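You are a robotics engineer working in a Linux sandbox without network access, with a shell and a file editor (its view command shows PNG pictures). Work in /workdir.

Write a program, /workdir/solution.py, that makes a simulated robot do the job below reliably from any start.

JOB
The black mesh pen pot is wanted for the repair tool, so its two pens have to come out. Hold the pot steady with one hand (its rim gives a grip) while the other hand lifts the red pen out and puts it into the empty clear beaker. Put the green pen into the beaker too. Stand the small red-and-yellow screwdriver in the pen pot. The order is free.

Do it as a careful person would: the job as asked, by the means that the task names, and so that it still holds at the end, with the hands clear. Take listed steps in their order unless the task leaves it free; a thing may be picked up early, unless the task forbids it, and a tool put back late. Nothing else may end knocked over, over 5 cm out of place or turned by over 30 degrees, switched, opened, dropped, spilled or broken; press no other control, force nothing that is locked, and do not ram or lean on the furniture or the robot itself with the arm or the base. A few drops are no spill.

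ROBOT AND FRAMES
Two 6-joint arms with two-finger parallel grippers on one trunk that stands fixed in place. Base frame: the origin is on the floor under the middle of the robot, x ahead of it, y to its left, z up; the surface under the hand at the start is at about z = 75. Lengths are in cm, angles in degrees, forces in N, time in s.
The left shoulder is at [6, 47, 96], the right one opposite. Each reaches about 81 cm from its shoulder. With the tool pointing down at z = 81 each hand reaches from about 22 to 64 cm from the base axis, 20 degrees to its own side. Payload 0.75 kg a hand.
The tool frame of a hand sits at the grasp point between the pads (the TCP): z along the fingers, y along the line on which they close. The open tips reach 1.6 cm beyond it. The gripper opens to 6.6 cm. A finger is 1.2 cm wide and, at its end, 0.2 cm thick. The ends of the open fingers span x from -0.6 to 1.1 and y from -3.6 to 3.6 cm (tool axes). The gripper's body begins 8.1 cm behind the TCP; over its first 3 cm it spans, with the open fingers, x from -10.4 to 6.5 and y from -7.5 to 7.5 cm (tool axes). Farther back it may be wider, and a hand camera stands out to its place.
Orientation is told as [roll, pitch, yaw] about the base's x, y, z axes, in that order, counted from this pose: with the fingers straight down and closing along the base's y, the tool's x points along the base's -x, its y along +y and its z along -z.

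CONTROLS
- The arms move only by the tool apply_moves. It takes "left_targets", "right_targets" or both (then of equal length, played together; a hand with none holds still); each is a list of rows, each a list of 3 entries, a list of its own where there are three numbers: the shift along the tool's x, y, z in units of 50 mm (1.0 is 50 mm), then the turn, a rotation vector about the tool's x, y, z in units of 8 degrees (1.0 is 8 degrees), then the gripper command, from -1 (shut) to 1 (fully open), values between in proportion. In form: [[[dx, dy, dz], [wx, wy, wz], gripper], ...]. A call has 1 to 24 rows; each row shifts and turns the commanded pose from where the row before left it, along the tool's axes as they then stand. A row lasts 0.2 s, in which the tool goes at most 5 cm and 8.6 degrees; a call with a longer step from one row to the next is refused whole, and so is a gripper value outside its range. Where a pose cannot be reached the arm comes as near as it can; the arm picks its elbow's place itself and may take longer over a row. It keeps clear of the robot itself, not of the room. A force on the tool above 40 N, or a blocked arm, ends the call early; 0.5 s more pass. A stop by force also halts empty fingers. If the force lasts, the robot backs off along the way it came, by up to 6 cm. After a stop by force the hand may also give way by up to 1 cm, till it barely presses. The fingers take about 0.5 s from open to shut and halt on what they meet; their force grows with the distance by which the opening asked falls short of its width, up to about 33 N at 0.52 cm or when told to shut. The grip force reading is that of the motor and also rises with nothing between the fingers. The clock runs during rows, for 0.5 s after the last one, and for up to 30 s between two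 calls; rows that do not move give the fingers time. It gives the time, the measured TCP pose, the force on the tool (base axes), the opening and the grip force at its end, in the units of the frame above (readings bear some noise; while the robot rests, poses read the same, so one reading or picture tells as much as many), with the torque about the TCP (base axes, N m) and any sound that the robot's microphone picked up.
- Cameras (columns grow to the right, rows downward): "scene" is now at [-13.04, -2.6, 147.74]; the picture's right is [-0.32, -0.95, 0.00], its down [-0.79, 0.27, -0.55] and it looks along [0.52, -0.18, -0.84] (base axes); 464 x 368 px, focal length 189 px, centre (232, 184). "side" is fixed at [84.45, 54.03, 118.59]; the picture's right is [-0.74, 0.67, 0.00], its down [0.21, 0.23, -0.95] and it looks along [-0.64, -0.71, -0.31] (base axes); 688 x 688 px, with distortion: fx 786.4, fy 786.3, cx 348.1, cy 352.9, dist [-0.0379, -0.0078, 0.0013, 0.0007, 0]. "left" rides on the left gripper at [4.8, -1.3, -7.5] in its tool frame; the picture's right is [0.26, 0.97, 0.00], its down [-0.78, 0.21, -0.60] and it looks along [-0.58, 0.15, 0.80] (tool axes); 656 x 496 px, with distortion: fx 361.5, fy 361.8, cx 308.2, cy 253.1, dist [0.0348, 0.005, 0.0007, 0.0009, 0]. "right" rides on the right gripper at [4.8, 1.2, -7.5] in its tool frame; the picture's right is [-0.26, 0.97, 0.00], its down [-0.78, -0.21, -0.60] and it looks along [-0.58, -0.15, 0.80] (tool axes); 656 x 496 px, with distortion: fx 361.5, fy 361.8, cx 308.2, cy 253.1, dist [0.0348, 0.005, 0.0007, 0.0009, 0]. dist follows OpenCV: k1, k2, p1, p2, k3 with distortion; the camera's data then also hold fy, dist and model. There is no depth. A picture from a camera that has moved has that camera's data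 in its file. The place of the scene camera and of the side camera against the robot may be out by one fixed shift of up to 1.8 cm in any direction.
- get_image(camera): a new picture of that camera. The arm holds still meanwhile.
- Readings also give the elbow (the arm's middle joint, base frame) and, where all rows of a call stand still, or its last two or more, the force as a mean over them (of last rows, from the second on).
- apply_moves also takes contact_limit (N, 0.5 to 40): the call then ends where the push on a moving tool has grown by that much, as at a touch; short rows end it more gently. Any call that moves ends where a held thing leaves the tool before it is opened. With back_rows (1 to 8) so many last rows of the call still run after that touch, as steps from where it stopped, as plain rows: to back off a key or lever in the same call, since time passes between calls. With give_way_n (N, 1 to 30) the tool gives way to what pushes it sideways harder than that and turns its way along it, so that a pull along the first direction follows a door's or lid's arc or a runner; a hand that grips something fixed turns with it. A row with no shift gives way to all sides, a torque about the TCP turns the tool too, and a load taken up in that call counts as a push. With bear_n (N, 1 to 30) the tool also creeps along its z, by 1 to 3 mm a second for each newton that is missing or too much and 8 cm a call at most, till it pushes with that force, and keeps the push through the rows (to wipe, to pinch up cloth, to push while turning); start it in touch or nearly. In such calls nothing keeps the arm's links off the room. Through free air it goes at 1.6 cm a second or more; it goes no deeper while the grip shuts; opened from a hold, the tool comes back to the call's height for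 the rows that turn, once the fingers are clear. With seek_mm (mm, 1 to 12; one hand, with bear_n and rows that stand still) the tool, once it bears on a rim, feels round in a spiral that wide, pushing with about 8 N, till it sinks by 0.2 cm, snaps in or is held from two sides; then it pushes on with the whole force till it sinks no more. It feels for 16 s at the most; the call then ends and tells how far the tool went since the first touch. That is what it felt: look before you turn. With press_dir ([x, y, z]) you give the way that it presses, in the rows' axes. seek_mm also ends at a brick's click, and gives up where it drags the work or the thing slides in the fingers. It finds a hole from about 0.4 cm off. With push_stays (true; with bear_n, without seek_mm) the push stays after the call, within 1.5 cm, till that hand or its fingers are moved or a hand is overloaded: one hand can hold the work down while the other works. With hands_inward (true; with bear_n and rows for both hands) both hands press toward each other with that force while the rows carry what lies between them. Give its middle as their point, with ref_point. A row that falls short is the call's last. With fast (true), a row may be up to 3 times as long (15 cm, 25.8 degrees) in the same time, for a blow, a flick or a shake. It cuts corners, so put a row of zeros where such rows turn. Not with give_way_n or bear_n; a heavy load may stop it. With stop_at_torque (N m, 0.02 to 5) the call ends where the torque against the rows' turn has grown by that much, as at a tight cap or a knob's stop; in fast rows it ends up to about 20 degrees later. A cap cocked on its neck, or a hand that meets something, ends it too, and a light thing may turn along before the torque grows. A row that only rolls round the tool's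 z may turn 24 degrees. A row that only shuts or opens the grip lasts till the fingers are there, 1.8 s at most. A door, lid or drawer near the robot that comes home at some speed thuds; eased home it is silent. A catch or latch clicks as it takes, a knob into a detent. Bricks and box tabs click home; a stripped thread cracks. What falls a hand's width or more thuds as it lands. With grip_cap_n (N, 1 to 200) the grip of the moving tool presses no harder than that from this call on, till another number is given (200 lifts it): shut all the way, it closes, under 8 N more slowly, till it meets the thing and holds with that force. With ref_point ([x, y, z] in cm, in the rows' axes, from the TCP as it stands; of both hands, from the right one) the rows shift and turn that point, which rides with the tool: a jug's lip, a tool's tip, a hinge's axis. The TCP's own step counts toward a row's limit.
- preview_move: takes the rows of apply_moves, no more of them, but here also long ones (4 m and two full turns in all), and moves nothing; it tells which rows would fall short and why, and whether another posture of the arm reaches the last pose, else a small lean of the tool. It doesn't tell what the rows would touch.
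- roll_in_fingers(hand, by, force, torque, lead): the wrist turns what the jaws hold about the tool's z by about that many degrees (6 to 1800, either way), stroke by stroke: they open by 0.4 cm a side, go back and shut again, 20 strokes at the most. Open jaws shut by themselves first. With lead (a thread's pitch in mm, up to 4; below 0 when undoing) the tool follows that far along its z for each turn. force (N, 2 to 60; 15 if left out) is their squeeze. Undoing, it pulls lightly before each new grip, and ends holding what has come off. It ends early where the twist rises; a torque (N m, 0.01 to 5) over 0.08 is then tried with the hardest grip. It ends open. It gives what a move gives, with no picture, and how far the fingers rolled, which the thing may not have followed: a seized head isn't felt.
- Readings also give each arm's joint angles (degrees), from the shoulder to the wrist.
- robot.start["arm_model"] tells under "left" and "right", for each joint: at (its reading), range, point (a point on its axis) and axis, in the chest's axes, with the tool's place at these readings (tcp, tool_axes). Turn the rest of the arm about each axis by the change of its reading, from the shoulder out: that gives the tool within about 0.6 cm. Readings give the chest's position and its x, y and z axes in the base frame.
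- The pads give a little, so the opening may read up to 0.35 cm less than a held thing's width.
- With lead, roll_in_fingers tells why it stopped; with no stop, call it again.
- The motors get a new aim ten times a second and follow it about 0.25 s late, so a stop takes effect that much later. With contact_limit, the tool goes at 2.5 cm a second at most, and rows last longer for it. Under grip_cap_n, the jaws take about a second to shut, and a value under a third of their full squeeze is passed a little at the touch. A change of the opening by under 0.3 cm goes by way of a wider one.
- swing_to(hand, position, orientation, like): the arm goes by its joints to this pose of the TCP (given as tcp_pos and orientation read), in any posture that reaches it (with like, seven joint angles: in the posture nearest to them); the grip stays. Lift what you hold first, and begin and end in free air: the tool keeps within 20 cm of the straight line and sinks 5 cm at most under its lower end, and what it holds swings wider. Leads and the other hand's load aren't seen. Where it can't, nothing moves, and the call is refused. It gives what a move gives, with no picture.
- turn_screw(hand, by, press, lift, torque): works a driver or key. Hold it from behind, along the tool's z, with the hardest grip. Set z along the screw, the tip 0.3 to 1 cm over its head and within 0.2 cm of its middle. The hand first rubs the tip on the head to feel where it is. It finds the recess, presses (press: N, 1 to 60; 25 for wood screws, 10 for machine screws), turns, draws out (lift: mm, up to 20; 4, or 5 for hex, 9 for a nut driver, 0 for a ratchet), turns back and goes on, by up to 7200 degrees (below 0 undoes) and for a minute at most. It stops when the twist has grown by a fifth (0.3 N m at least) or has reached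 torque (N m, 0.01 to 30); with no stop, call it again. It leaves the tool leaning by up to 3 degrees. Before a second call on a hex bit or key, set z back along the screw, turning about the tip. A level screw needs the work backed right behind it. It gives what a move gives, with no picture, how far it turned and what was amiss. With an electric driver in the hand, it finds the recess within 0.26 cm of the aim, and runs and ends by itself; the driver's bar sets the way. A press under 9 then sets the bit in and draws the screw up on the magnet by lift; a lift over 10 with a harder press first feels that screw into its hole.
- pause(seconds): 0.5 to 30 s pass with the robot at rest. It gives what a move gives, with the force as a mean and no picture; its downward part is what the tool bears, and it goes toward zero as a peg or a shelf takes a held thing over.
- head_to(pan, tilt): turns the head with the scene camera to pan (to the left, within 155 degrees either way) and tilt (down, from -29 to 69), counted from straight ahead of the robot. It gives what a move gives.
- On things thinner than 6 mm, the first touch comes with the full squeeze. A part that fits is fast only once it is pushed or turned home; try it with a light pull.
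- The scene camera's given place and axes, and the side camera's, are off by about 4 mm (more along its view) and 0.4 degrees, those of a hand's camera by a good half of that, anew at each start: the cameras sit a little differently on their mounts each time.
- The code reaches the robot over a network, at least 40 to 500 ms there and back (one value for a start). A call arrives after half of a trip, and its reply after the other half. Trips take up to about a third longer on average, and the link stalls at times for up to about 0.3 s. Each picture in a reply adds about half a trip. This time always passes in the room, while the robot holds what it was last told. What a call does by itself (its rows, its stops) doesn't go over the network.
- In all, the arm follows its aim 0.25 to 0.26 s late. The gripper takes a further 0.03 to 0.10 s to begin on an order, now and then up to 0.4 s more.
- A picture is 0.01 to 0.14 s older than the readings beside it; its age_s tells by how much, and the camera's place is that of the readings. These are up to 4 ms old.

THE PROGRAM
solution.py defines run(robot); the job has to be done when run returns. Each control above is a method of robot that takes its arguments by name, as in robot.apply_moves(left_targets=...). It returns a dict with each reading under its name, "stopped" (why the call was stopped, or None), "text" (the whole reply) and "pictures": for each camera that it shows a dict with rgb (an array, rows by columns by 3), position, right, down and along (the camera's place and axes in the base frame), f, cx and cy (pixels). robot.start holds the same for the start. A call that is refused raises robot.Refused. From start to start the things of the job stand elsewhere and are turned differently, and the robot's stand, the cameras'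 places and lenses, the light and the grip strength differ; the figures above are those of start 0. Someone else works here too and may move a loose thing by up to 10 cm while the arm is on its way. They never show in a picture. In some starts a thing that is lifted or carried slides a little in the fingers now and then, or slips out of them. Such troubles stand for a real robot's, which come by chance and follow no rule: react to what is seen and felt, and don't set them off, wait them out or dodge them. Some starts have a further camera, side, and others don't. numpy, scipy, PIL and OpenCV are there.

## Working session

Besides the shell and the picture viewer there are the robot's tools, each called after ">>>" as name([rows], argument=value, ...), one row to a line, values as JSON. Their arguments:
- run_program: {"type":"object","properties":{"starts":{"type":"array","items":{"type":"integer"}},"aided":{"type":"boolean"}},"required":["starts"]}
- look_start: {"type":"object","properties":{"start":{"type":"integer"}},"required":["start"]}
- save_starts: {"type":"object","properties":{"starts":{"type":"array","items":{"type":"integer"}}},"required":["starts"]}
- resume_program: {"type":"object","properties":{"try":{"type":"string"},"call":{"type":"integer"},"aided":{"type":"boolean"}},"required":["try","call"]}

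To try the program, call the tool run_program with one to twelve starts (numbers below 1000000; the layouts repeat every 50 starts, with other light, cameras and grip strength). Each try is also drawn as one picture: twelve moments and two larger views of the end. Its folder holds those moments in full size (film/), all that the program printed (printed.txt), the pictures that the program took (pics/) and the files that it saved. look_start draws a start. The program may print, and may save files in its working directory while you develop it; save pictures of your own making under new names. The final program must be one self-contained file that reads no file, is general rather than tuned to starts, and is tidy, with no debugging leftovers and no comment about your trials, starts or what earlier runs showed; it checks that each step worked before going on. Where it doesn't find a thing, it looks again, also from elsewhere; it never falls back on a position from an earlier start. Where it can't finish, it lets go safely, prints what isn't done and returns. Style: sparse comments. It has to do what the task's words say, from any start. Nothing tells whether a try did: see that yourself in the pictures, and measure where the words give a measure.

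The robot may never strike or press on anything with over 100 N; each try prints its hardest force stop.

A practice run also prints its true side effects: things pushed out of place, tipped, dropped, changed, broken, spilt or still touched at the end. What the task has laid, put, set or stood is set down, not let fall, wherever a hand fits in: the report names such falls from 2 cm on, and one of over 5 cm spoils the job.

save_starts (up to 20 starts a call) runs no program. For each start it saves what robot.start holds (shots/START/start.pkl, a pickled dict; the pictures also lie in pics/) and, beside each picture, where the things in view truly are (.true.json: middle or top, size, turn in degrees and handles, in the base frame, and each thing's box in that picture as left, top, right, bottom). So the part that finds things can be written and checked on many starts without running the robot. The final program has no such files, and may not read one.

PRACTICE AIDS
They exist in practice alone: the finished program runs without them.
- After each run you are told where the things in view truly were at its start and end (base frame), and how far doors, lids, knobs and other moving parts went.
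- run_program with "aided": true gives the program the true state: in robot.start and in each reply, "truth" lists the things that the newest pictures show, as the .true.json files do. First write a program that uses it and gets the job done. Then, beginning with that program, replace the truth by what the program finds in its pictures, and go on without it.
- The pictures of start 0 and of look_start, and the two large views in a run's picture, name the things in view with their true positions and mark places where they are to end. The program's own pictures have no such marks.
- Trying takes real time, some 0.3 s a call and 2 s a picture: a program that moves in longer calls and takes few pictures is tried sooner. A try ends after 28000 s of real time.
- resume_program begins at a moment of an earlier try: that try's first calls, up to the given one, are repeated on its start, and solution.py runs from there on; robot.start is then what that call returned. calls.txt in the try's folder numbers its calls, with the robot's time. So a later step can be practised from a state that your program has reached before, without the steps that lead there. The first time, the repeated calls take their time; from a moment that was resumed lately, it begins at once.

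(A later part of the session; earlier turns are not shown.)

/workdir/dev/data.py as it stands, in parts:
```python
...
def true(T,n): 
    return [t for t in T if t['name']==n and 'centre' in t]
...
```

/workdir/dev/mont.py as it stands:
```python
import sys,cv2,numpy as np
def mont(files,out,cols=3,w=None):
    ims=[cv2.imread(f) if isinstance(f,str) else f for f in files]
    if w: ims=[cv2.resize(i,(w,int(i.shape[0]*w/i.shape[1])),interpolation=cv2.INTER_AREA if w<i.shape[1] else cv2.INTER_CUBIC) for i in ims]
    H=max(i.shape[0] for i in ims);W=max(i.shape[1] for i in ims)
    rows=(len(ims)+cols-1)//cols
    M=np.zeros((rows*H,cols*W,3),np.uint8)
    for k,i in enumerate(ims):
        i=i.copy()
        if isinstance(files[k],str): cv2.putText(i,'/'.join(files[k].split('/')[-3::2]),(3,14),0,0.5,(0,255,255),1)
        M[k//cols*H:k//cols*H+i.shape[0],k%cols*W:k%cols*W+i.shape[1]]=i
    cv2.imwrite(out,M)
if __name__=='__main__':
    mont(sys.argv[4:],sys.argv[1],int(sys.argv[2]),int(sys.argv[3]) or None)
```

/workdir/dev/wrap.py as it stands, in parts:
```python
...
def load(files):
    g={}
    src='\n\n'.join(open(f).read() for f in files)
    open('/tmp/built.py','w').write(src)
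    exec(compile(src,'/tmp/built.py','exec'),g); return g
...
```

View /tmp/m.png

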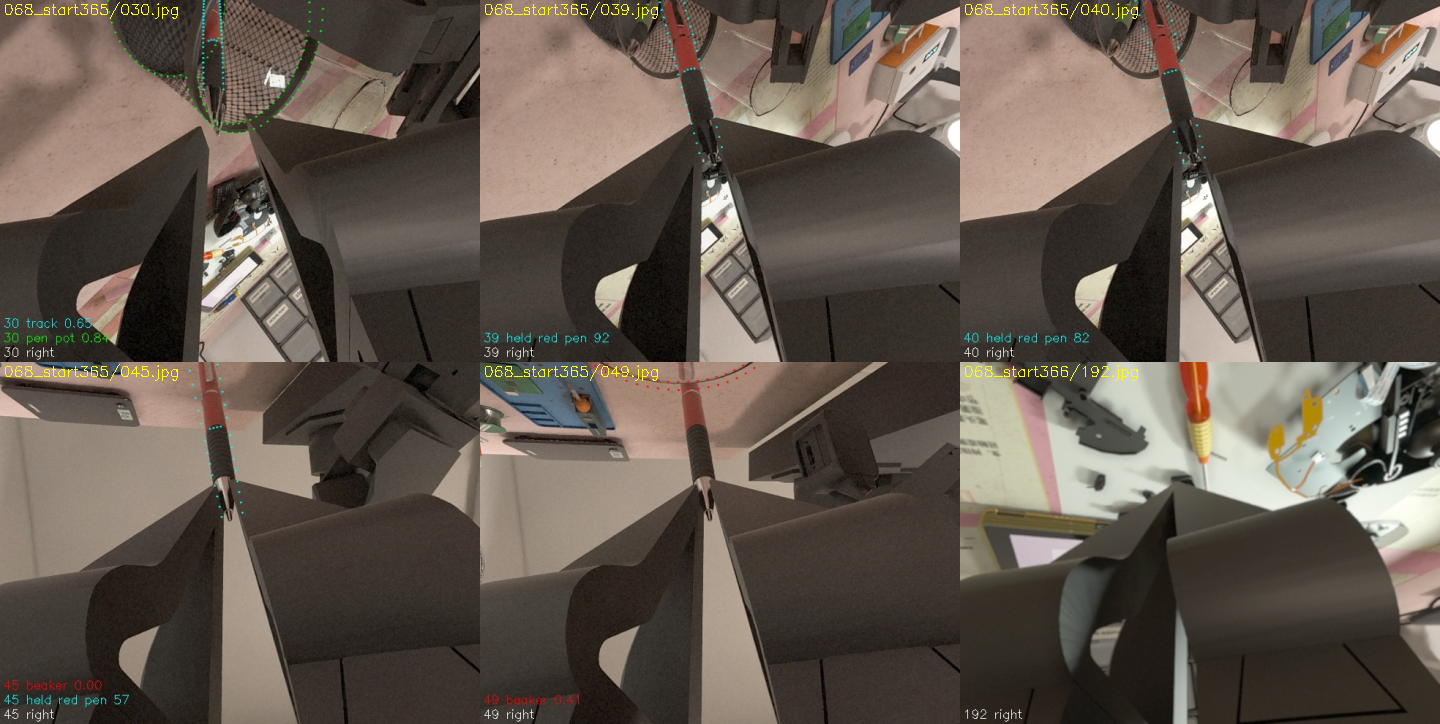

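```bash
cd /workdir/dev; cat theld.py; cat data.py | head -30; python - <<'E'
import json,glob,numpy as np
seen={}
for f in glob.glob('/workdir/shots/*/pics/*.true.json'):
    T=json.load(open(f)); T=T['things'] if isinstance(T,dict) and 'things' in T else T
    sd=[x for x in T if x['name']=='red screwdriver']
    if not sd: continue
    for x in T:
        if 'centre' in x:
            d=np.array(x['centre'])-sd[0]['centre']
            if np.linalg.norm(d[:2])<14: seen.setdefault((x['name'],round(d[0]/1.5),round(d[1]/1.5)),(d.round(1),np.round(x['size'],1),round(x.get('yaw',0))))
done=[]
for k,v in sorted(seen.items(),key=lambda kv:kv[1][0][0]):
    if not any(n==k[0] and np.linalg.norm(p-v[0])<.4 for n,p in done): print(k[0],*v); done.append((k[0],v[0]))
E
```

```text
from rp import *
import os
def desc(r):
    s=(TIP-[0,0,.45]-r.foot)@r.axis; return 's%.1f pv%.0f y%.0f'%(s,np.arctan2(-r.axis[0],-r.axis[2])/DEG,np.arcsin(r.axis[1])/DEG)
ims=[]
for run in sys.argv[1:]:
    cur=None; lastn=-99
    for v in rviews(run,lambda r:r['arms'][r['arm']]['load']):
        l=v.arm.load
        if cur is None or cur.name!=l.name or v.n-lastn>12: cur=l; print('\n'+run,l.name,desc(l),end=': ')
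        lastn=v.n; x,q=cur.fit_held(v,cur); r=mk(l.name); r.put(x,None)
        print('[%d %s q%.0f g%.2f]'%(v.n,desc(r),q,v.arm.gap),end=' ')
        if q>20: cur=r
        im=show(v); dots(im,r.outline(v,(v.p+r.at([0,1])@v.R.T).ravel(),np.zeros(3))[0],(255,255,0) if q>20 else (255,0,255)); f=f'/tmp/h/{run[:3]}_{run[9:]}_{v.n}.png'; os.makedirs('/tmp/h',exist_ok=True); cv2.imwrite(f,im[:340,190:430]); ims.append(f)
os.system('python mont.py /tmp/m.png 12 165 '+' '.join(ims[:72]))
import sys,pickle,glob,types; sys.path.insert(0,'/workdir/dev')
import numpy as np, cv2, wrap
from mont import mont
np.set_printoptions(precision=2,suppress=True,linewidth=200)
def views(g,run):
    st,log=pickle.load(open(run+'/log.pkl','rb')); rb=types.SimpleNamespace(start=st)
    A={h:g['Arm'](rb,h) for h in('left','right')}
    for h in A:
        if not g['calibrate'](A[h],st['pictures'][h]): print('calib fail',run,h)
    i=0
    for n,k,o in log:
        if n!='note': i+=1
        if n in('apply_moves','pause'):
            for h in A: A[h].read(o)
        if n=='get_image' and k['camera'] in A:
            h=k['camera']; v=g['View'](o['pictures'][h],A[h],A['left' if h=='right' else 'right']); v.call=i; v.truth=o.get('truth'); v.hand=h; v.arm=A[h]; v.start=st
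            yield v
def show(v,gamma=.65): return (255*(v.picture['rgb'][...,::-1]/255.)**gamma).astype(np.uint8).copy()
def dots(im,uv,col=(0,255,0)):
    for u in uv.reshape(-1,2): cv2.circle(im,np.round(u*16).astype(int).tolist(),12,col,-1,cv2.LINE_AA,4)
def true(T,n): 
    return [t for t in T if t['name']==n and 'centre' in t]
def ax(t):
    y,e=np.radians([t['yaw'],t['tilt']]); return np.array([np.cos(y)*np.cos(e),np.sin(y)*np.cos(e),np.sin(e)])Traceback (most recent call last):
  File "<stdin>", line 10, in <module>
KeyError: 'size'
```

```bash
cd /workdir/dev; cat rp.py; python - <<'E'
import json,glob,numpy as np,pickle
seen={}
def things(T): return T['things'] if isinstance(T,dict) and 'things' in T else T if isinstance(T,list) else [x for w in T.values() for x in w]
Ts=[things(json.load(open(f))) for f in glob.glob('/workdir/shots/*/pics/*.true.json')]
for d in glob.glob('/workdir/runs/058_start*'):
    st,log=pickle.load(open(d+'/log.pkl','rb')); Ts+=[things(o['truth']) for n,k,o in log if n=='get_image' and 'truth' in o][:4]
for T in Ts:
    sd=[x for x in T if x['name']=='red screwdriver']
    if not sd or abs(sd[0]['yaw']+151)>1.5 or abs((sd[0]['centre'][0]-3.1+1)%5-1)>.15: continue
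    for x in T:
        if 'centre' in x and 'size' in x and 'pen' not in x['name'][:3]:
            d=np.array(x['centre'])-sd[0]['centre']
            if np.linalg.norm(d[:2])<14: seen.setdefault((x['name'],round(d[0]/1.5),round(d[1]/1.5)),(d.round(1),np.round(x['size'],1),round(x.get('yaw',0))))
done=[]
for k,v in sorted(seen.items(),key=lambda kv:kv[1][0][0]):
    if not any(n==k[0] and np.linalg.norm(p-v[0])<.4 for n,p in done): print(k[0],*v); done.append((k[0],v[0]))
E
```

```text
from data import *
g=wrap.load(sorted(glob.glob('/workdir/src/*.py'))); globals().update(g)
def rviews(run,only=None):
    run=run if '/' in run else '/workdir/runs/'+run
    st,log=pickle.load(open(run+'/log.pkl','rb')); V=pickle.load(open(run+'/views.pkl','rb')); rb=types.SimpleNamespace(start=st)
    pics=[o for n,k,o in log if n=='get_image']; files=[f for f in sorted(glob.glob(run+'/pics/*.png')) if '/000_' not in f]
    for rec,o,f in zip(V,pics,files):
        if only and not only(rec): continue
        A={h:Arm(rb,h) for h in('left','right')}
        for h in A:
            vars(A[h]).update(rec['arms'][h]); l=A[h].load
            if l: A[h].load=mk(l[0]); A[h].load.foot,A[h].load.axis=l[1:]
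        h=rec['arm']; pic=dict(o['pictures'][h]); pic['rgb']=cv2.imread(f)[...,::-1].copy()
        v=View(pic,A[h],A['left' if h=='right' else 'right']); v.rec=rec; v.arm=A[h]; v.n=rec['n']; v.truth=o.get('truth'); v.run=run.split('/')[-1]
        yield v
def mk(n): return {'red pen':lambda:pen('red pen',RED),'green pen':lambda:pen('green pen',GREEN),'screwdriver':screwdriver,'pen pot':pen_pot,'beaker':beaker}[n]()
def vessel_of(v):
    f=[f for f in v.rec['fits'] if f[0] in('pen pot','beaker')][-1]; ve=mk(f[0]); ve.foot=f[1][:3]; return ve,f[1][3:]
names=lambda rec:[f[0] for f in rec['fits']]
worn battery pack [-11.3   7.8  -0.4] [5.3 3.5 0.7] -34
pair of tweezers [-9.9 -7.7 -0.2] [11.4  0.3  1. ] -134
opened gamepad [-6.5 10.5  0.9] [14.7 12.1  3.1] -90
tiny spring [-6.2 -0.9 -0.6] [0.3 0.4 0.1] -90
inner frame [-3.8 -7.1  0. ] [12.5  6.4  1.4] -123
key board [-2.5  8.1  1.5] [5.7 8.3 0.3] -90
red screwdriver [0. 0. 0.] [10.7  1.3  1.4] -151
hinge pin [ 0.5  2.1 -0.6] [2.7 0.2 0.2] -109
shoulder trigger [3.6 0.9 0. ] [2.3 1.8 1.4] -91
small button [ 4.1 -5.1 -0.4] [1.2 1.4 0.6] -90
torn rubber dome [ 5.1 -1.3 -0.4] [1.2 1.1 0.5] -90
```

```bash
cd /workdir; wc -l src/*.py; cat src/a_base.py src/b_arm.py
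```

```text
   98 src/a_base.py
  206 src/b_arm.py
  171 src/d_view.py
   85 src/e_vessel.py
  230 src/f_rod.py
  318 src/g_plan.py
  172 src/h_look.py
  340 src/i_job.py
 1620 total
"""Move two pens from the mesh pot to the beaker, then stand the screwdriver in the pot.

Lengths are in cm and angles in radians. The arms' readings are only roughly true, so every
grasp and every placing is aimed by fitting a model of the thing to the hand camera's picture.
"""
from copy import copy

import cv2
import numpy as np
from numpy.linalg import norm
from scipy.linalg import block_diag
from scipy.spatial.transform import Rotation

DEG = np.pi / 180
UP = np.array([0.0, 0.0, 1.0])
TABLE = 75.0
STAND_FRONT, STAND_TOP = 17.0, 83.5
CLUTTER_FRONT, CLUTTER_TOP = 38.0, 78.7
# Tall things stand along the back of the bench and in its far left corner.
BACK, CORNER_X, CORNER_Y = 76.0, 60.0, 25.0
FULL_GAP = 6.6
RNG = np.random.default_rng(0)


class Trouble(Exception):
    """A step did not work out."""


class NoRoom(Trouble):
    """No free pose, way or view was found."""


def unit(v):
    v = np.asarray(v, float)
    return v / np.maximum(norm(v, axis=-1, keepdims=True), 1e-9)


def dot(a, b):
    return np.sum(a * b, axis=-1)


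def turned(R, v):
    return np.einsum("...ij,...j->...i", R, v)


def inverse(R):
    return np.swapaxes(R, -1, -2)


def rotation(vector):
    vector = np.asarray(vector, float)
    return Rotation.from_rotvec(vector.reshape(-1, 3)).as_matrix().reshape(vector.shape + (3,))


def rotvec(R):
    return Rotation.from_matrix(R).as_rotvec()


def about(axis, angle):
    return rotation(np.multiply.outer(angle, np.eye(3)[axis]))


def frame(z, x):
    z = unit(z)
    y = unit(np.cross(z, x))
    return np.stack(np.broadcast_arrays(np.cross(y, z), y, z), -1)


def heading(azimuth, lean=np.pi / 2):
    """The unit vector that leans from the vertical toward an azimuth."""
    parts = np.cos(azimuth) * np.sin(lean), np.sin(azimuth) * np.sin(lean), np.cos(lean)
    return np.stack(np.broadcast_arrays(*parts), -1)


def angle_between(a, b):
    return np.arccos(np.clip(dot(unit(a), unit(b)), -1, 1))


def outside(a, b):
    """Signed distance from the corner region a < 0, b < 0."""
    return np.hypot(np.maximum(a, 0), np.maximum(b, 0)) + np.minimum(np.maximum(a, b), 0)


def shortfall(value, wanted):
    return np.maximum(wanted - value, 0)


def distances(a, b):
    square = dot(a, a)[..., :, None] + dot(b, b)[..., None, :] - 2 * a @ inverse(b)
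    return np.sqrt(np.maximum(square, 0))


def azimuths(n):
    return RNG.uniform(0, 2 * np.pi, n)


def disc(n, radius):
    return heading(azimuths(n)) * radius * np.sqrt(RNG.uniform(size=(n, 1)))
# ---------------------------------------------------------------- arms

# Spheres (x, y, z, radius) in the tool frame: camera housing, hand camera, wrist and rail.
HAND_BODY = np.array(
    [[x, y, z, 1.9] for x, z in ((-9.2, -11.2), (-7.2, -12.2)) for y in (-1, 1)]
    + [[-4.7, 0, -12.8, 1.7], [5.3, -1.3, -8.1, 1.1], [5.3, 1.3, -8.1, 1.1]]
    + [[-0.4, 0, -12, 3.2], [0, 0, -16, 3.2], [0, 0, -20, 3.6]]
    + [[0, y, -9.2, 2.0] for y in np.linspace(-6.1, 6.1, 6)]
    + [[x, y, -10.2, 1.3] for x in (-2, 2) for y in (-3, 3)])
FINGER = np.array([
    [0.3, 0.2, 1.1, 0.65], [0.2, 0.4, 0.1, 0.85], [0.1, 0.8, -1.2, 1.15], [-0.9, 1.3, -2.8, 1.1],
    [0.8, 1.3, -2.8, 1.1], [-1.4, 1.7, -4.8, 1.5], [1.4, 1.7, -4.8, 1.5], [0, 1.7, -6.8, 2.1]])
FOREARM, HOUSING, FINGERS_AND_LOAD = slice(0, 7), slice(11, 15), slice(11 + len(HAND_BODY), None)
TIP, PINCH = np.array([0.3, 0.0, 1.67]), np.array([0.3, 0.0, 1.22])
# How far friction lets each joint trail its command, and what each cm of outreach adds.
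PLAY = np.array([0.03, 0.3, 0.3, 0.2, 0.2, 0.1]) * DEG
PLAY_PER_CM = np.array([0, 0.016, 0, 0, 0, 0]) * DEG
EFFORT = np.array([1, 1, 1, 0.6, 0.5, 0.35])


def finger_frame(p, R, gap, points):
    """How far points lie beyond the fingers' edges, their pads and their tips."""
    x, y, z = np.moveaxis((points - p[..., None, :]) @ R - TIP, -1, 0)
    return 0.96 * np.maximum(x - 0.5 + 0.21 * z, -x - 0.5 + 0.35 * z), abs(y) - gap / 2, z


def finger_room(p, R, gap, spheres):
    """Clearance between the two wedge-shaped fingers and some spheres."""
    x, y, z = finger_frame(p, R, gap, spheres[:, :3])
    through = np.maximum(-0.097 * z - y, 0.93 * (y - 0.27 + 0.4 * z))
    return (outside(outside(x, through), z) - spheres[:, 3]).min(-1)


def bite(p, R, gap, points):
    """How deep the best placed of some points lies in the space that the fingers close on."""
    x, y, z = finger_frame(p, R, gap, points)
    return -outside(outside(x, y - 0.13), z).min(-1)


class Arm:
    """Kinematics, shape and motion of one arm."""

    def __init__(self, robot, name):
        self.robot, self.name = robot, name
        model = robot.start["arm_model"][name]
        points = np.array(model["point"])
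        self.shoulder = points[1] + robot.start["chest position"]
        self.limits = np.delete(model["range"], 2, 0) * DEG
        self.limits[4, 0] = 10 * DEG
        self.upper, self.fore = norm(points[3] - points[1]), norm(points[5] - points[3])
        self.length = norm(model["tcp"] - points[5])
        waist = np.sign(model["axis"][0][2]) * model["at"][0] * DEG
        out, _, up = about(2, -waist) @ (points[3] - points[1])
        self.crook = np.arctan2(out, up) - model["at"][1] * DEG
        self.read(robot.start)
        self.command = self.p, self.R
        self.slack = np.zeros(6)
        self.tilt = np.zeros(3)
        self.opening, self.dropped = FULL_GAP, False
        self.other = self.load = self.way_out = None
        self.eye = self.sight = None

    def read(self, reply):
        self.p = np.array(reply[self.name + "_tcp_pos"], float)
        self.R = Rotation.from_euler(
            "xyz", reply[self.name + "_orientation"], degrees=True).as_matrix() * [-1, 1, -1]
        self.gap = reply[self.name + "_finger_gap"]
        self.q = self.solve(self.p, self.R)

    def forward(self, q):
        """TCP, tool axes, elbow and wrist at joint angles q."""
        q = np.moveaxis(q, -1, 0)
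        elbow = self.shoulder + self.upper * heading(q[0], q[1] + self.crook)
        wrist = elbow + self.fore * heading(q[0], q[1] + q[2])
        R = about(2, q[0]) @ about(1, q[1] + q[2]) @ about(2, q[3])
        R = R @ about(1, q[4]) @ about(2, q[5])
        return wrist + self.length * R[..., 2], R, elbow, wrist

    def solve(self, p, R):
        w = p - self.length * R[..., 2] - self.shoulder
        cosine = (dot(w, w) - self.upper ** 2 - self.fore ** 2) / (2 * self.upper * self.fore)
        bend = np.arccos(np.clip(cosine, -1, 1))
        waist = np.arctan2(w[..., 1], w[..., 0])
        lift = np.arctan2(norm(w[..., :2], axis=-1), w[..., 2]) - np.arctan2(
            self.fore * np.sin(bend), self.upper + self.fore * np.cos(bend))
        M = inverse(about(2, waist) @ about(1, lift + bend)) @ R
        return np.stack([waist, lift - self.crook, bend + self.crook,
                         np.arctan2(M[..., 1, 2], M[..., 0, 2]),
                         np.arccos(np.clip(M[..., 2, 2], -1, 1)),
                         np.arctan2(M[..., 2, 1], -M[..., 2, 0])], -1)

    def leeway(self, q):
        """How far the posture is from a joint's end, a straight wrist or full stretch."""
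        ends = np.minimum(q - self.limits[:, 0], self.limits[:, 1] - q).min(-1) - 6 * DEG
        return np.minimum(ends, (q[..., 2] - self.crook - 18 * DEG) / 2)

    def spheres(self, q, gap=None):
        """Centres and radii: links, body of the hand, fingers, load."""
        p, R, elbow, wrist = self.forward(q)
        finger = FINGER + [0, (self.gap if gap is None else gap) / 2, 0, 0]
        load = [self.load.spheres()] if self.load else []
        local = np.vstack([HAND_BODY, finger, finger * [1, -1, 1, 1]] + load)
        hand = p[..., None, :] + local[:, :3] @ inverse(R)
        t = np.linspace(0.15, 1, 7)[:, None]
        fore = wrist[..., None, :] * (1 - t) + elbow[..., None, :] * t
        upper = elbow[..., None, :] * (1 - t[::2]) + self.shoulder * t[::2]
        return np.concatenate([fore, upper, hand], -2), np.r_[[3.8] * 7, [5] * 4, local[:, 3]]

    def send(self, poses, opening=None, rest=2, **options):
        """Lead the commanded pose through the poses."""
        self.opening = self.opening if opening is None else opening
        grip = float(np.clip(2 * self.opening / FULL_GAP - 1, -1, 1))
        rows, (p0, R0) = [], self.command
        for p, R in poses + [poses[-1] if poses else self.command] * rest:
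            shift, turn = (p - p0) / 5, rotvec(R0.T @ R) / (8 * DEG)
            count = int(max(norm(shift), norm(turn)) / 0.95) + 1
            for axes in R0 @ rotation(np.outer(np.arange(count) / count, turn * 8 * DEG)):
                rows.append([(shift @ axes / count).tolist(), (turn / count).tolist(), grip])
            p0, R0 = p, R
        for first in range(0, len(rows), 24):
            targets = {self.name + "_targets": rows[first:first + 24]}
            reply = self.robot.apply_moves(**targets, **options)
            self.read(reply)
            if reply["stopped"] or "out of reach" in reply["text"]:
                self.dropped |= "left the tool" in reply["text"]
                for arm in (self, self.other):
                    arm.read(reply)
                    arm.command, arm.slack = (arm.p, arm.R), np.zeros(6)
                raise Trouble(f"the {self.name} arm stopped: {reply['stopped'] or 'out of reach'}")
        self.command = p0, R0

    def lead(self, postures, opening=None):
        """Go through postures, aiming past each by the joints' play."""
        bias = self.solve(*self.command) - self.q - self.slack
        # The waist bears no weight and makes up most of its lag by itself.
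        bias[0] *= 0.4
        aims, last = [], self.q
        for q in postures:
            moving = abs(q - last) > np.where((q - last) * self.slack > 0, 1e-6, 0.08 * DEG)
            play = PLAY + PLAY_PER_CM * norm((self.forward(q)[3] - self.shoulder)[:2])
            self.slack = np.where(moving, np.sign(q - last) * play, self.slack)
            last = np.where(moving, q, last)
            aims.append(last + bias + self.slack)
        self.send(list(zip(*self.forward(np.array(aims))[:2])), opening)

    def follow(self, corners, opening=None):
        """Go straight in joint space from one posture to the next."""
        postures, q = [], self.q
        for goal in corners:
            p, R = self.forward(np.linspace(q, goal, 21))[:2]
            shift = norm(np.diff(p, axis=0), axis=1).max() / (2.0 if self.load else 3.0)
            turn = max(norm(rotvec(inverse(R[:-1]) @ R[1:]), axis=1).max(), max(abs(goal - q)) / 20)
            # Near full stretch, the joints' friction reads as a large force.
            stretched = min(q[2], goal[2]) - self.crook < 32 * DEG
            count = int(20 * max(shift, turn / (5.5 * DEG)) * (1 + stretched)) + 1
            postures += list(np.linspace(q, goal, count + 1)[1:])
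            q = goal
        self.lead(postures, opening)

    def glide(self, p, R, step=1.0, opening=None):
        """Go along a straight line."""
        turn = rotvec(R @ self.R.T)
        count = int(max(norm(p - self.p) / step, norm(turn) / (4 * DEG))) + 1
        t = np.arange(1, count + 1)[:, None] / count
        self.lead(self.solve(self.p + t * (p - self.p), rotation(t * turn) @ self.R), opening)

    def settle(self, p, R):
        for _ in range(3):
            if norm(p - self.p) > 0.19:
                self.glide(p, R)

    def creep(self, p, R):
        """Go on in short stages, and no farther than one in which the hand is held up."""
        # In the first stage, joints that reverse take up their play.
        way, allowance = p - self.p, 0.25
        for point in np.linspace(self.p, p, int(norm(way) / 0.85) + 2)[1:]:
            self.glide(point, R, step=0.35)
            if (point - self.p) @ unit(way) > (0.65 if self.load else 0.45) + allowance:
                break
            allowance = 0

    def raised(self, q, height):
        """The posture in which the shoulder alone has raised the hand."""
        return q - np.eye(6)[1] * height / norm((self.forward(q)[0] - self.shoulder)[:2])

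    def heave(self, height, swing=0):
        """Move slowly by the shoulder alone, so that no other joint's play comes in."""
        goal = self.raised(self.q, height) + np.eye(6)[0] * swing
        self.lead(np.linspace(self.q, goal, int(abs(height) / 0.15) + 2)[1:])

    def lower(self, goal, touching):
        """Sink in ever smaller steps unless held up; returns the height left over the goal."""
        lag, across = 0, self.R[:, 1]
        while (height := self.p[2] - goal[2]) > 0.08 and lag < 0.8:
            before, step = self.p[2], max(height - 0.6, height / 3, 0.07)
            end = self.forward(self.raised(self.q, -height))[0]
            sweep = np.cross(UP, end - self.shoulder)
            self.heave(-step, dot(goal - end, across) * dot(sweep, across) / dot(sweep, sweep))
            sunk = before - self.p[2]
            lag = max(lag + step - sunk, 0)
            if touching and sunk < 0.04 and (lag > 0.4 or height < 0.25):
                break
        return self.p[2] - goal[2]

    def grip(self, opening, force=200):
        self.send([], opening, rest=6, grip_cap_n=force)
```

```bash
cd /workdir; cat src/i_job.py
```

```text
# ---------------------------------------------------------------- the job

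EMPTY_GAP, POINT_GAP = 0.13, 0.4
# The screwdriver lies among small parts on a loose sheet, which the fingertips keep clear of.
HOVER = 0.29
PATIENCE = 10


class Job(Lookout):
    def __init__(self, robot):
        super().__init__(robot)
        self.arms = [self.left, self.right]
        self.goals = dict(zip(self.rods, (self.beaker, self.beaker, self.pot)))
        self.setbacks = dict.fromkeys(self.rods, 0)
        self.taken = self.held_at = self.doubted = None
        self.hold_is_new = False

    def line_up(self, arm, plan, standoff, look):
        """Stand off from a plan's pose, which follows the shift that look(view) finds."""
        total = np.zeros(3)
        for _ in range(4):
            shift = look(self.snap(arm))
            plan.p, total = plan.p + shift, total + shift
            if norm(total) > 2.5:
                raise Trouble("the target has moved")
            steady = norm(shift) < 0.3 and norm(plan.p + standoff - arm.p) < 0.6
            arm.glide(plan.p + standoff, rotation(-arm.tilt) @ plan.R)
            arm.way_out = plan.p + plan.entry
            if steady:
                break

    def close_in(self, arm, plan, look, last_look=None):
        self.line_up(arm, plan, plan.entry, look)
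        R = rotation(-arm.tilt) @ plan.R
        if arm.opening == LOOK_GAP:
            arm.grip(PEN_GAP)
        arm.settle(plan.p + 3 * unit(plan.entry), R)
        if last_look:
            plan.p = plan.p + last_look(self.snap(arm))
            arm.settle(plan.p + 3 * unit(plan.entry), R)
        arm.creep(plan.p, R)
        if norm(plan.p - arm.p) > (1.6 if arm.load else 0.6):
            raise Trouble(f"something is in the way of the {arm.name} hand")

    def sink_onto(self, arm, plan, look, hover):
        """Bring the fingertips down to the table without pressing on what covers it."""
        arm.tilt = np.zeros(3)
        above = arm.forward(arm.raised(plan.q[1], 1.4))[0] - plan.p
        plan.p = plan.p + hover * UP
        self.line_up(arm, plan, plan.entry, look)
        arm.opening = TABLE_GAP
        self.line_up(arm, plan, above, look)
        arm.settle(plan.p + above, plan.R)
        # The shoulder moves in jerks; one that carries the hand too low is taken back.
        for again in range(6):
            if again:
                arm.heave(1.7)
            arm.heave(plan.p[2] + 0.65 - arm.p[2])
            plan.p = plan.p + look(self.snap(arm)) * [1, 1, 0]
            height = arm.lower(plan.p, touching=not hover)
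            if height > -0.1 or not hover:
                break
        if height > (0.15 if hover else 0.65):
            raise Trouble(f"something is under the {arm.name} hand")

    @staticmethod
    def back_out(arm):
        way, arm.way_out = arm.way_out, None
        if way is not None:
            arm.glide(way, arm.R)

    def hold_pot(self):
        for arm in self.arms:
            self.rest(arm)
        plans, arm = min(((self.holds(arm), arm) for arm in self.arms),
                         key=lambda option: option[0].least())
        plan, planned = plans.first("to hold the pot"), self.pot.foot
        self.inspect(arm, self.pot, near=plan.q[0])
        if norm(self.pot.foot - planned) > 2.5:
            self.look_into(arm, self.pot, self.contents(self.pot))
            raise Trouble("the pot has moved")
        plan.p = plan.p + self.pot.foot - planned

        def look(view):
            before = self.pot.foot
            if not self.spot_vessel(view, arm, self.pot):
                raise Trouble("the pot's rim is not in sight")
            return self.pot.foot - before

        self.go(arm, plan.q[0], RIM_GAP)
        self.close_in(arm, plan, look)
        self.holder, self.hold_is_new = arm, True
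        self.held_at = arm.p, arm.R
        arm.grip(0, force=12)
        if not EMPTY_GAP < arm.gap < 1.2:
            self.release_pot()
            raise Trouble("the fingers missed the pot's rim")

    def release_pot(self):
        if self.holder:
            arm = self.holder
            if self.room(arm, arm.solve(arm.way_out, arm.R), RIM_GAP, close=True) < 0.5:
                self.attempt(self.rest, arm.other)
            if arm.p[2] > self.held_at[0][2] + 0.6:
                self.attempt(arm.creep, *self.held_at)
            self.holder = None
            arm.grip(RIM_GAP)
            self.back_out(arm)

    def check_load(self, arm, view):
        """Make sure that the rod is still held, and see how it sits in the fingers."""
        rod = arm.load
        if arm.gap < EMPTY_GAP:
            if arm.dropped or rod is self.driver:
                rod.foot, rod.place, arm.load = arm.p + arm.R @ rod.at(6), None, None
                raise Trouble(f"the {rod.name} is not in the fingers")
            # Shut fingers may still hold a pen by its point.
            rod.foot = PINCH - rod.length * rod.axis
        x, cover = rod.fit_held(view, rod)
        if cover > 15:
            rod.put(x, arm)

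    def pick(self, arm, rod, plan):
        place = rod.place

        def look(view):
            point, axis = rod.at(plan.s), rod.axis
            if not self.follow_rod(view, arm, rod):
                raise Trouble(f"the {rod.name} is not where it was")
            if angle_between(rod.axis, axis) > 12 * DEG:
                raise Trouble(f"the {rod.name} has turned")
            turn = rotation(np.cross(axis, rod.axis) * (place is ON_TABLE))
            plan.R = turn @ plan.R
            return rod.at(plan.s) + turn @ (plan.p - point) - plan.p

        self.go(arm, plan.q[0], LOOK_GAP if place is ON_TABLE or plan.pivot < 0 else PEN_GAP)
        if place is ON_TABLE:
            wary = rod is self.driver and plan.p[0] > CLUTTER_FRONT and self.setbacks[rod] < 5
            self.sink_onto(arm, plan, look, HOVER * wary)
        else:
            self.close_in(arm, plan, look, look if plan.pivot > 0 else None)
        gap, p, R = arm.opening, arm.p, arm.R
        if place is ON_TABLE:
            arm.grip(0, force=4)
        arm.grip(0)
        if not EMPTY_GAP < arm.gap < 2 * rod.girth + 0.1:
            arm.grip(max(gap, arm.gap + 0.9))
            raise Trouble(f"the fingers missed the {rod.name}")
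        self.taken, self.hold_is_new, arm.dropped = (p, R, plan.exit), False, False
        rod.foot, rod.axis = plan.R.T @ (rod.foot - p), plan.R.T @ rod.axis
        rod.foot[1] -= rod.at(plan.s)[1]
        rod.place, arm.load, arm.way_out = arm, rod, p + plan.exit
        if place is ON_TABLE:
            return arm.heave(2.2)
        return self.draw_out(arm, rod, self.contents(place))

    def draw_out(self, arm, rod, neighbours):
        """Lift the gripped rod out of its vessel, and make sure that it comes alone."""
        p, R, lift = self.taken
        for other in neighbours if self.holder else []:
            # A second pen in the fingers may hide behind the first; the other hand sees both.
            arm.glide(p + 0.62 * lift, R, step=0.6)
            if other.cover_near(self.snap(self.holder), arm.p - p) > 125:
                self.start_over(arm, f"the {other.name} came along")
        self.back_out(arm)
        if arm.gap < POINT_GAP:
            self.start_over(arm, f"the {rod.name} hung by its point")
        for other in neighbours:
            self.tell_apart(arm, arm.load, other)

    def start_over(self, arm, reason):
        if max(self.setbacks.values()) < PATIENCE - 3:
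            self.undo_lift(arm)
            raise Trouble(reason)

    def tell_apart(self, arm, rod, other):
        """See whether the fingers have lifted the rod, its neighbour or both."""
        view = self.snap(arm)
        own, foreign = (which.fit_held(view, rod)[1] for which in (rod, other))
        if min(own, foreign) > 25:
            self.start_over(arm, f"the {other.name} came along")
        if foreign > 2 * max(own, 10):
            held, left = rod.at([0, 1]).ravel(), other.at([0, 1]).ravel()
            rod.put(left, other.place)
            other.put(held, arm)
            arm.load = other

    def undo_lift(self, arm):
        p, R, lift = self.taken
        arm.creep(p + 0.4 * UP, R)
        if norm(p - arm.p) < 6:
            self.let_go(arm, R, None, 5 * unit(lift))

    def put_back(self, arm):
        """Return the held rod to where it was taken from."""
        if arm.load:
            p, R, lift = self.taken
            self.go(arm, arm.solve(p + lift, R))
            self.undo_lift(arm)

    @staticmethod
    def let_go(arm, R, place, way_out):
        rod = arm.load
        arm.grip(rod.free_gap)
        rod.foot, rod.axis = arm.p + R @ rod.foot, R @ rod.axis
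        rod.place, arm.load, arm.way_out = place, None, arm.p + way_out

    def stand(self, arm):
        rod, vessel = arm.load, self.goals[arm.load]
        if not self.holder:
            self.rest(arm.other)
        self.check_load(arm, self.snap(arm))
        plans, purpose = self.placings(arm, rod, vessel), f"over the {vessel.name}"
        if self.holder and rod is not self.red:
            worth = 4 if self.contents(self.pot) else 1
            if plans.least() > self.placings(arm, rod, vessel, alone=True).least() + worth:
                return self.release_pot()
        self.check_load(arm, self.inspect(arm, vessel, near=plans.first(purpose).q[0]))
        plan, axis = self.placings(arm, rod, vessel).first(purpose), rod.axis

        def sight_vessel(view, least_shown=20):
            before, wanted = vessel.foot, 0.38 if self.doubted is rod else 0.5
            seen = self.spot_vessel(view, arm, vessel)
            if not seen and vessel.missing(view, arm.tilt, least_shown, wanted):
                self.doubted = rod
                raise Trouble(f"the {vessel.name} is not under the hand")
            return vessel.foot - before

        def look(view):
            before = rod.foot
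            self.check_load(arm, view)
            if angle_between(rod.axis, axis) > 8 * DEG:
                raise Trouble(f"the {rod.name} has turned in the fingers")
            # Little of the vessel shows from here, so a second doubt is left to the closer look.
            shift = sight_vessel(view, 45 if self.doubted is rod else 20)
            return shift - plan.R @ (rod.foot - before)

        self.go(arm, plan.q[0])
        self.close_in(arm, plan, look, sight_vessel)
        self.let_go(arm, plan.R, vessel, plan.exit)
        self.unconfirmed.add(rod)

    def confirm(self, arms, rod):
        self.look_into(self.nearest(arms, rod.foot), rod.place, [rod], least=0.3)
        self.unconfirmed.discard(rod)

    def pull_clear(self, arms, rod):
        plans, arm = min(((self.pulls(arm, rod), arm) for arm in arms),
                         key=lambda option: option[0].least())
        plan = plans.first(f"to take the {rod.name}")
        self.rest(arm.other)
        self.pick(arm, rod, plan)
        p, R, lift = self.taken
        self.back_out(arm)
        self.taken = p + lift * [1, 1, 0], R, UP
        self.undo_lift(arm)
        raise Trouble(f"the {rod.name} had to be moved to open ground first")

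    def take(self, arms, rods):
        place = rods[0].place
        if place is not ON_TABLE:
            lost = [rod for rod in self.pens if rod.place is None]
            self.look_into(arms[0], place, self.contents(place) + lost)
        options = [(self.transfers(arm, rod, self.goals[rod], not self.holder), arm, rod)
                   for arm in arms for rod in rods if rod.place is place]
        if not options:
            raise Trouble(f"the {rods[0].name} is not where it was")
        plans, arm, rod = min(options, key=lambda one: one[0].least() + 2 * rods.index(one[2]))
        if place is ON_TABLE and not self.holder and plans.least() > 20:
            return self.pull_clear(arms, rod)
        if not self.holder:
            self.rest(arm.other)
        elif plans.least() > 10 and not self.hold_is_new:
            if min(self.holds(holder).least() for holder in self.arms) < plans.least() + 3:
                return self.release_pot()
        return self.pick(arm, rod, plans.first(f"to take the {rod.name}"))

    def step(self, todo):
        """Do the next thing that the state of the bench calls for."""
        free = [arm for arm in self.arms if arm is not self.holder]
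        for arm in free:
            self.back_out(arm)
        for vessel in self.vessels:
            if vessel.foot is None:
                return self.find_vessel(free, vessel)
        for arm in free:
            if arm.load:
                return self.stand(arm)
        in_pot = [rod for rod in todo if rod in self.pens and rod.place is self.pot]
        if self.holder and not in_pot:
            return self.release_pot()
        for rod in todo:
            if rod.place is self.goals[rod]:
                return self.confirm(free, rod)
        rods = in_pot or todo[:1]
        if rods[0].place is None:
            return self.find_rod(free, rods[0])
        if in_pot and not self.holder and (self.red in in_pot or self.setbacks[in_pot[0]] < 4):
            return self.hold_pot()
        return self.take(free, rods)

    def undone(self):
        return [rod for rod in self.rods
                if rod.place is not self.goals[rod] or rod in self.unconfirmed]

    def attempt(self, action, *args):
        """Run an action; returns what went wrong, if anything."""
        try:
            action(*args)
        except (Trouble, self.robot.Refused) as trouble:
            print(f"Setback: {trouble}.")
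            return trouble
        return None

    def make_room(self):
        if self.holder:
            return self.release_pot()
        for arm in self.arms:
            self.put_back(arm)

    def run(self):
        for arm in self.arms:
            self.attempt(self.tune, arm)
        while todo := [rod for rod in self.undone() if self.setbacks[rod] < PATIENCE]:
            trouble = self.attempt(self.step, todo)
            self.setbacks[todo[0]] += 1 if trouble else 0.1
            if isinstance(trouble, NoRoom):
                self.attempt(self.make_room)
        self.attempt(self.release_pot)
        for action in (self.put_back, self.back_out, self.rest):
            for arm in self.arms:
                self.attempt(action, arm)
        for rod in self.undone():
            print(f"Not done: the {rod.name} is not in the {self.goals[rod].name}.")
        if not self.undone():
            print("Done: both pens are in the beaker and the screwdriver stands in the pen pot.")


def run(robot):
    Job(robot).run()
```

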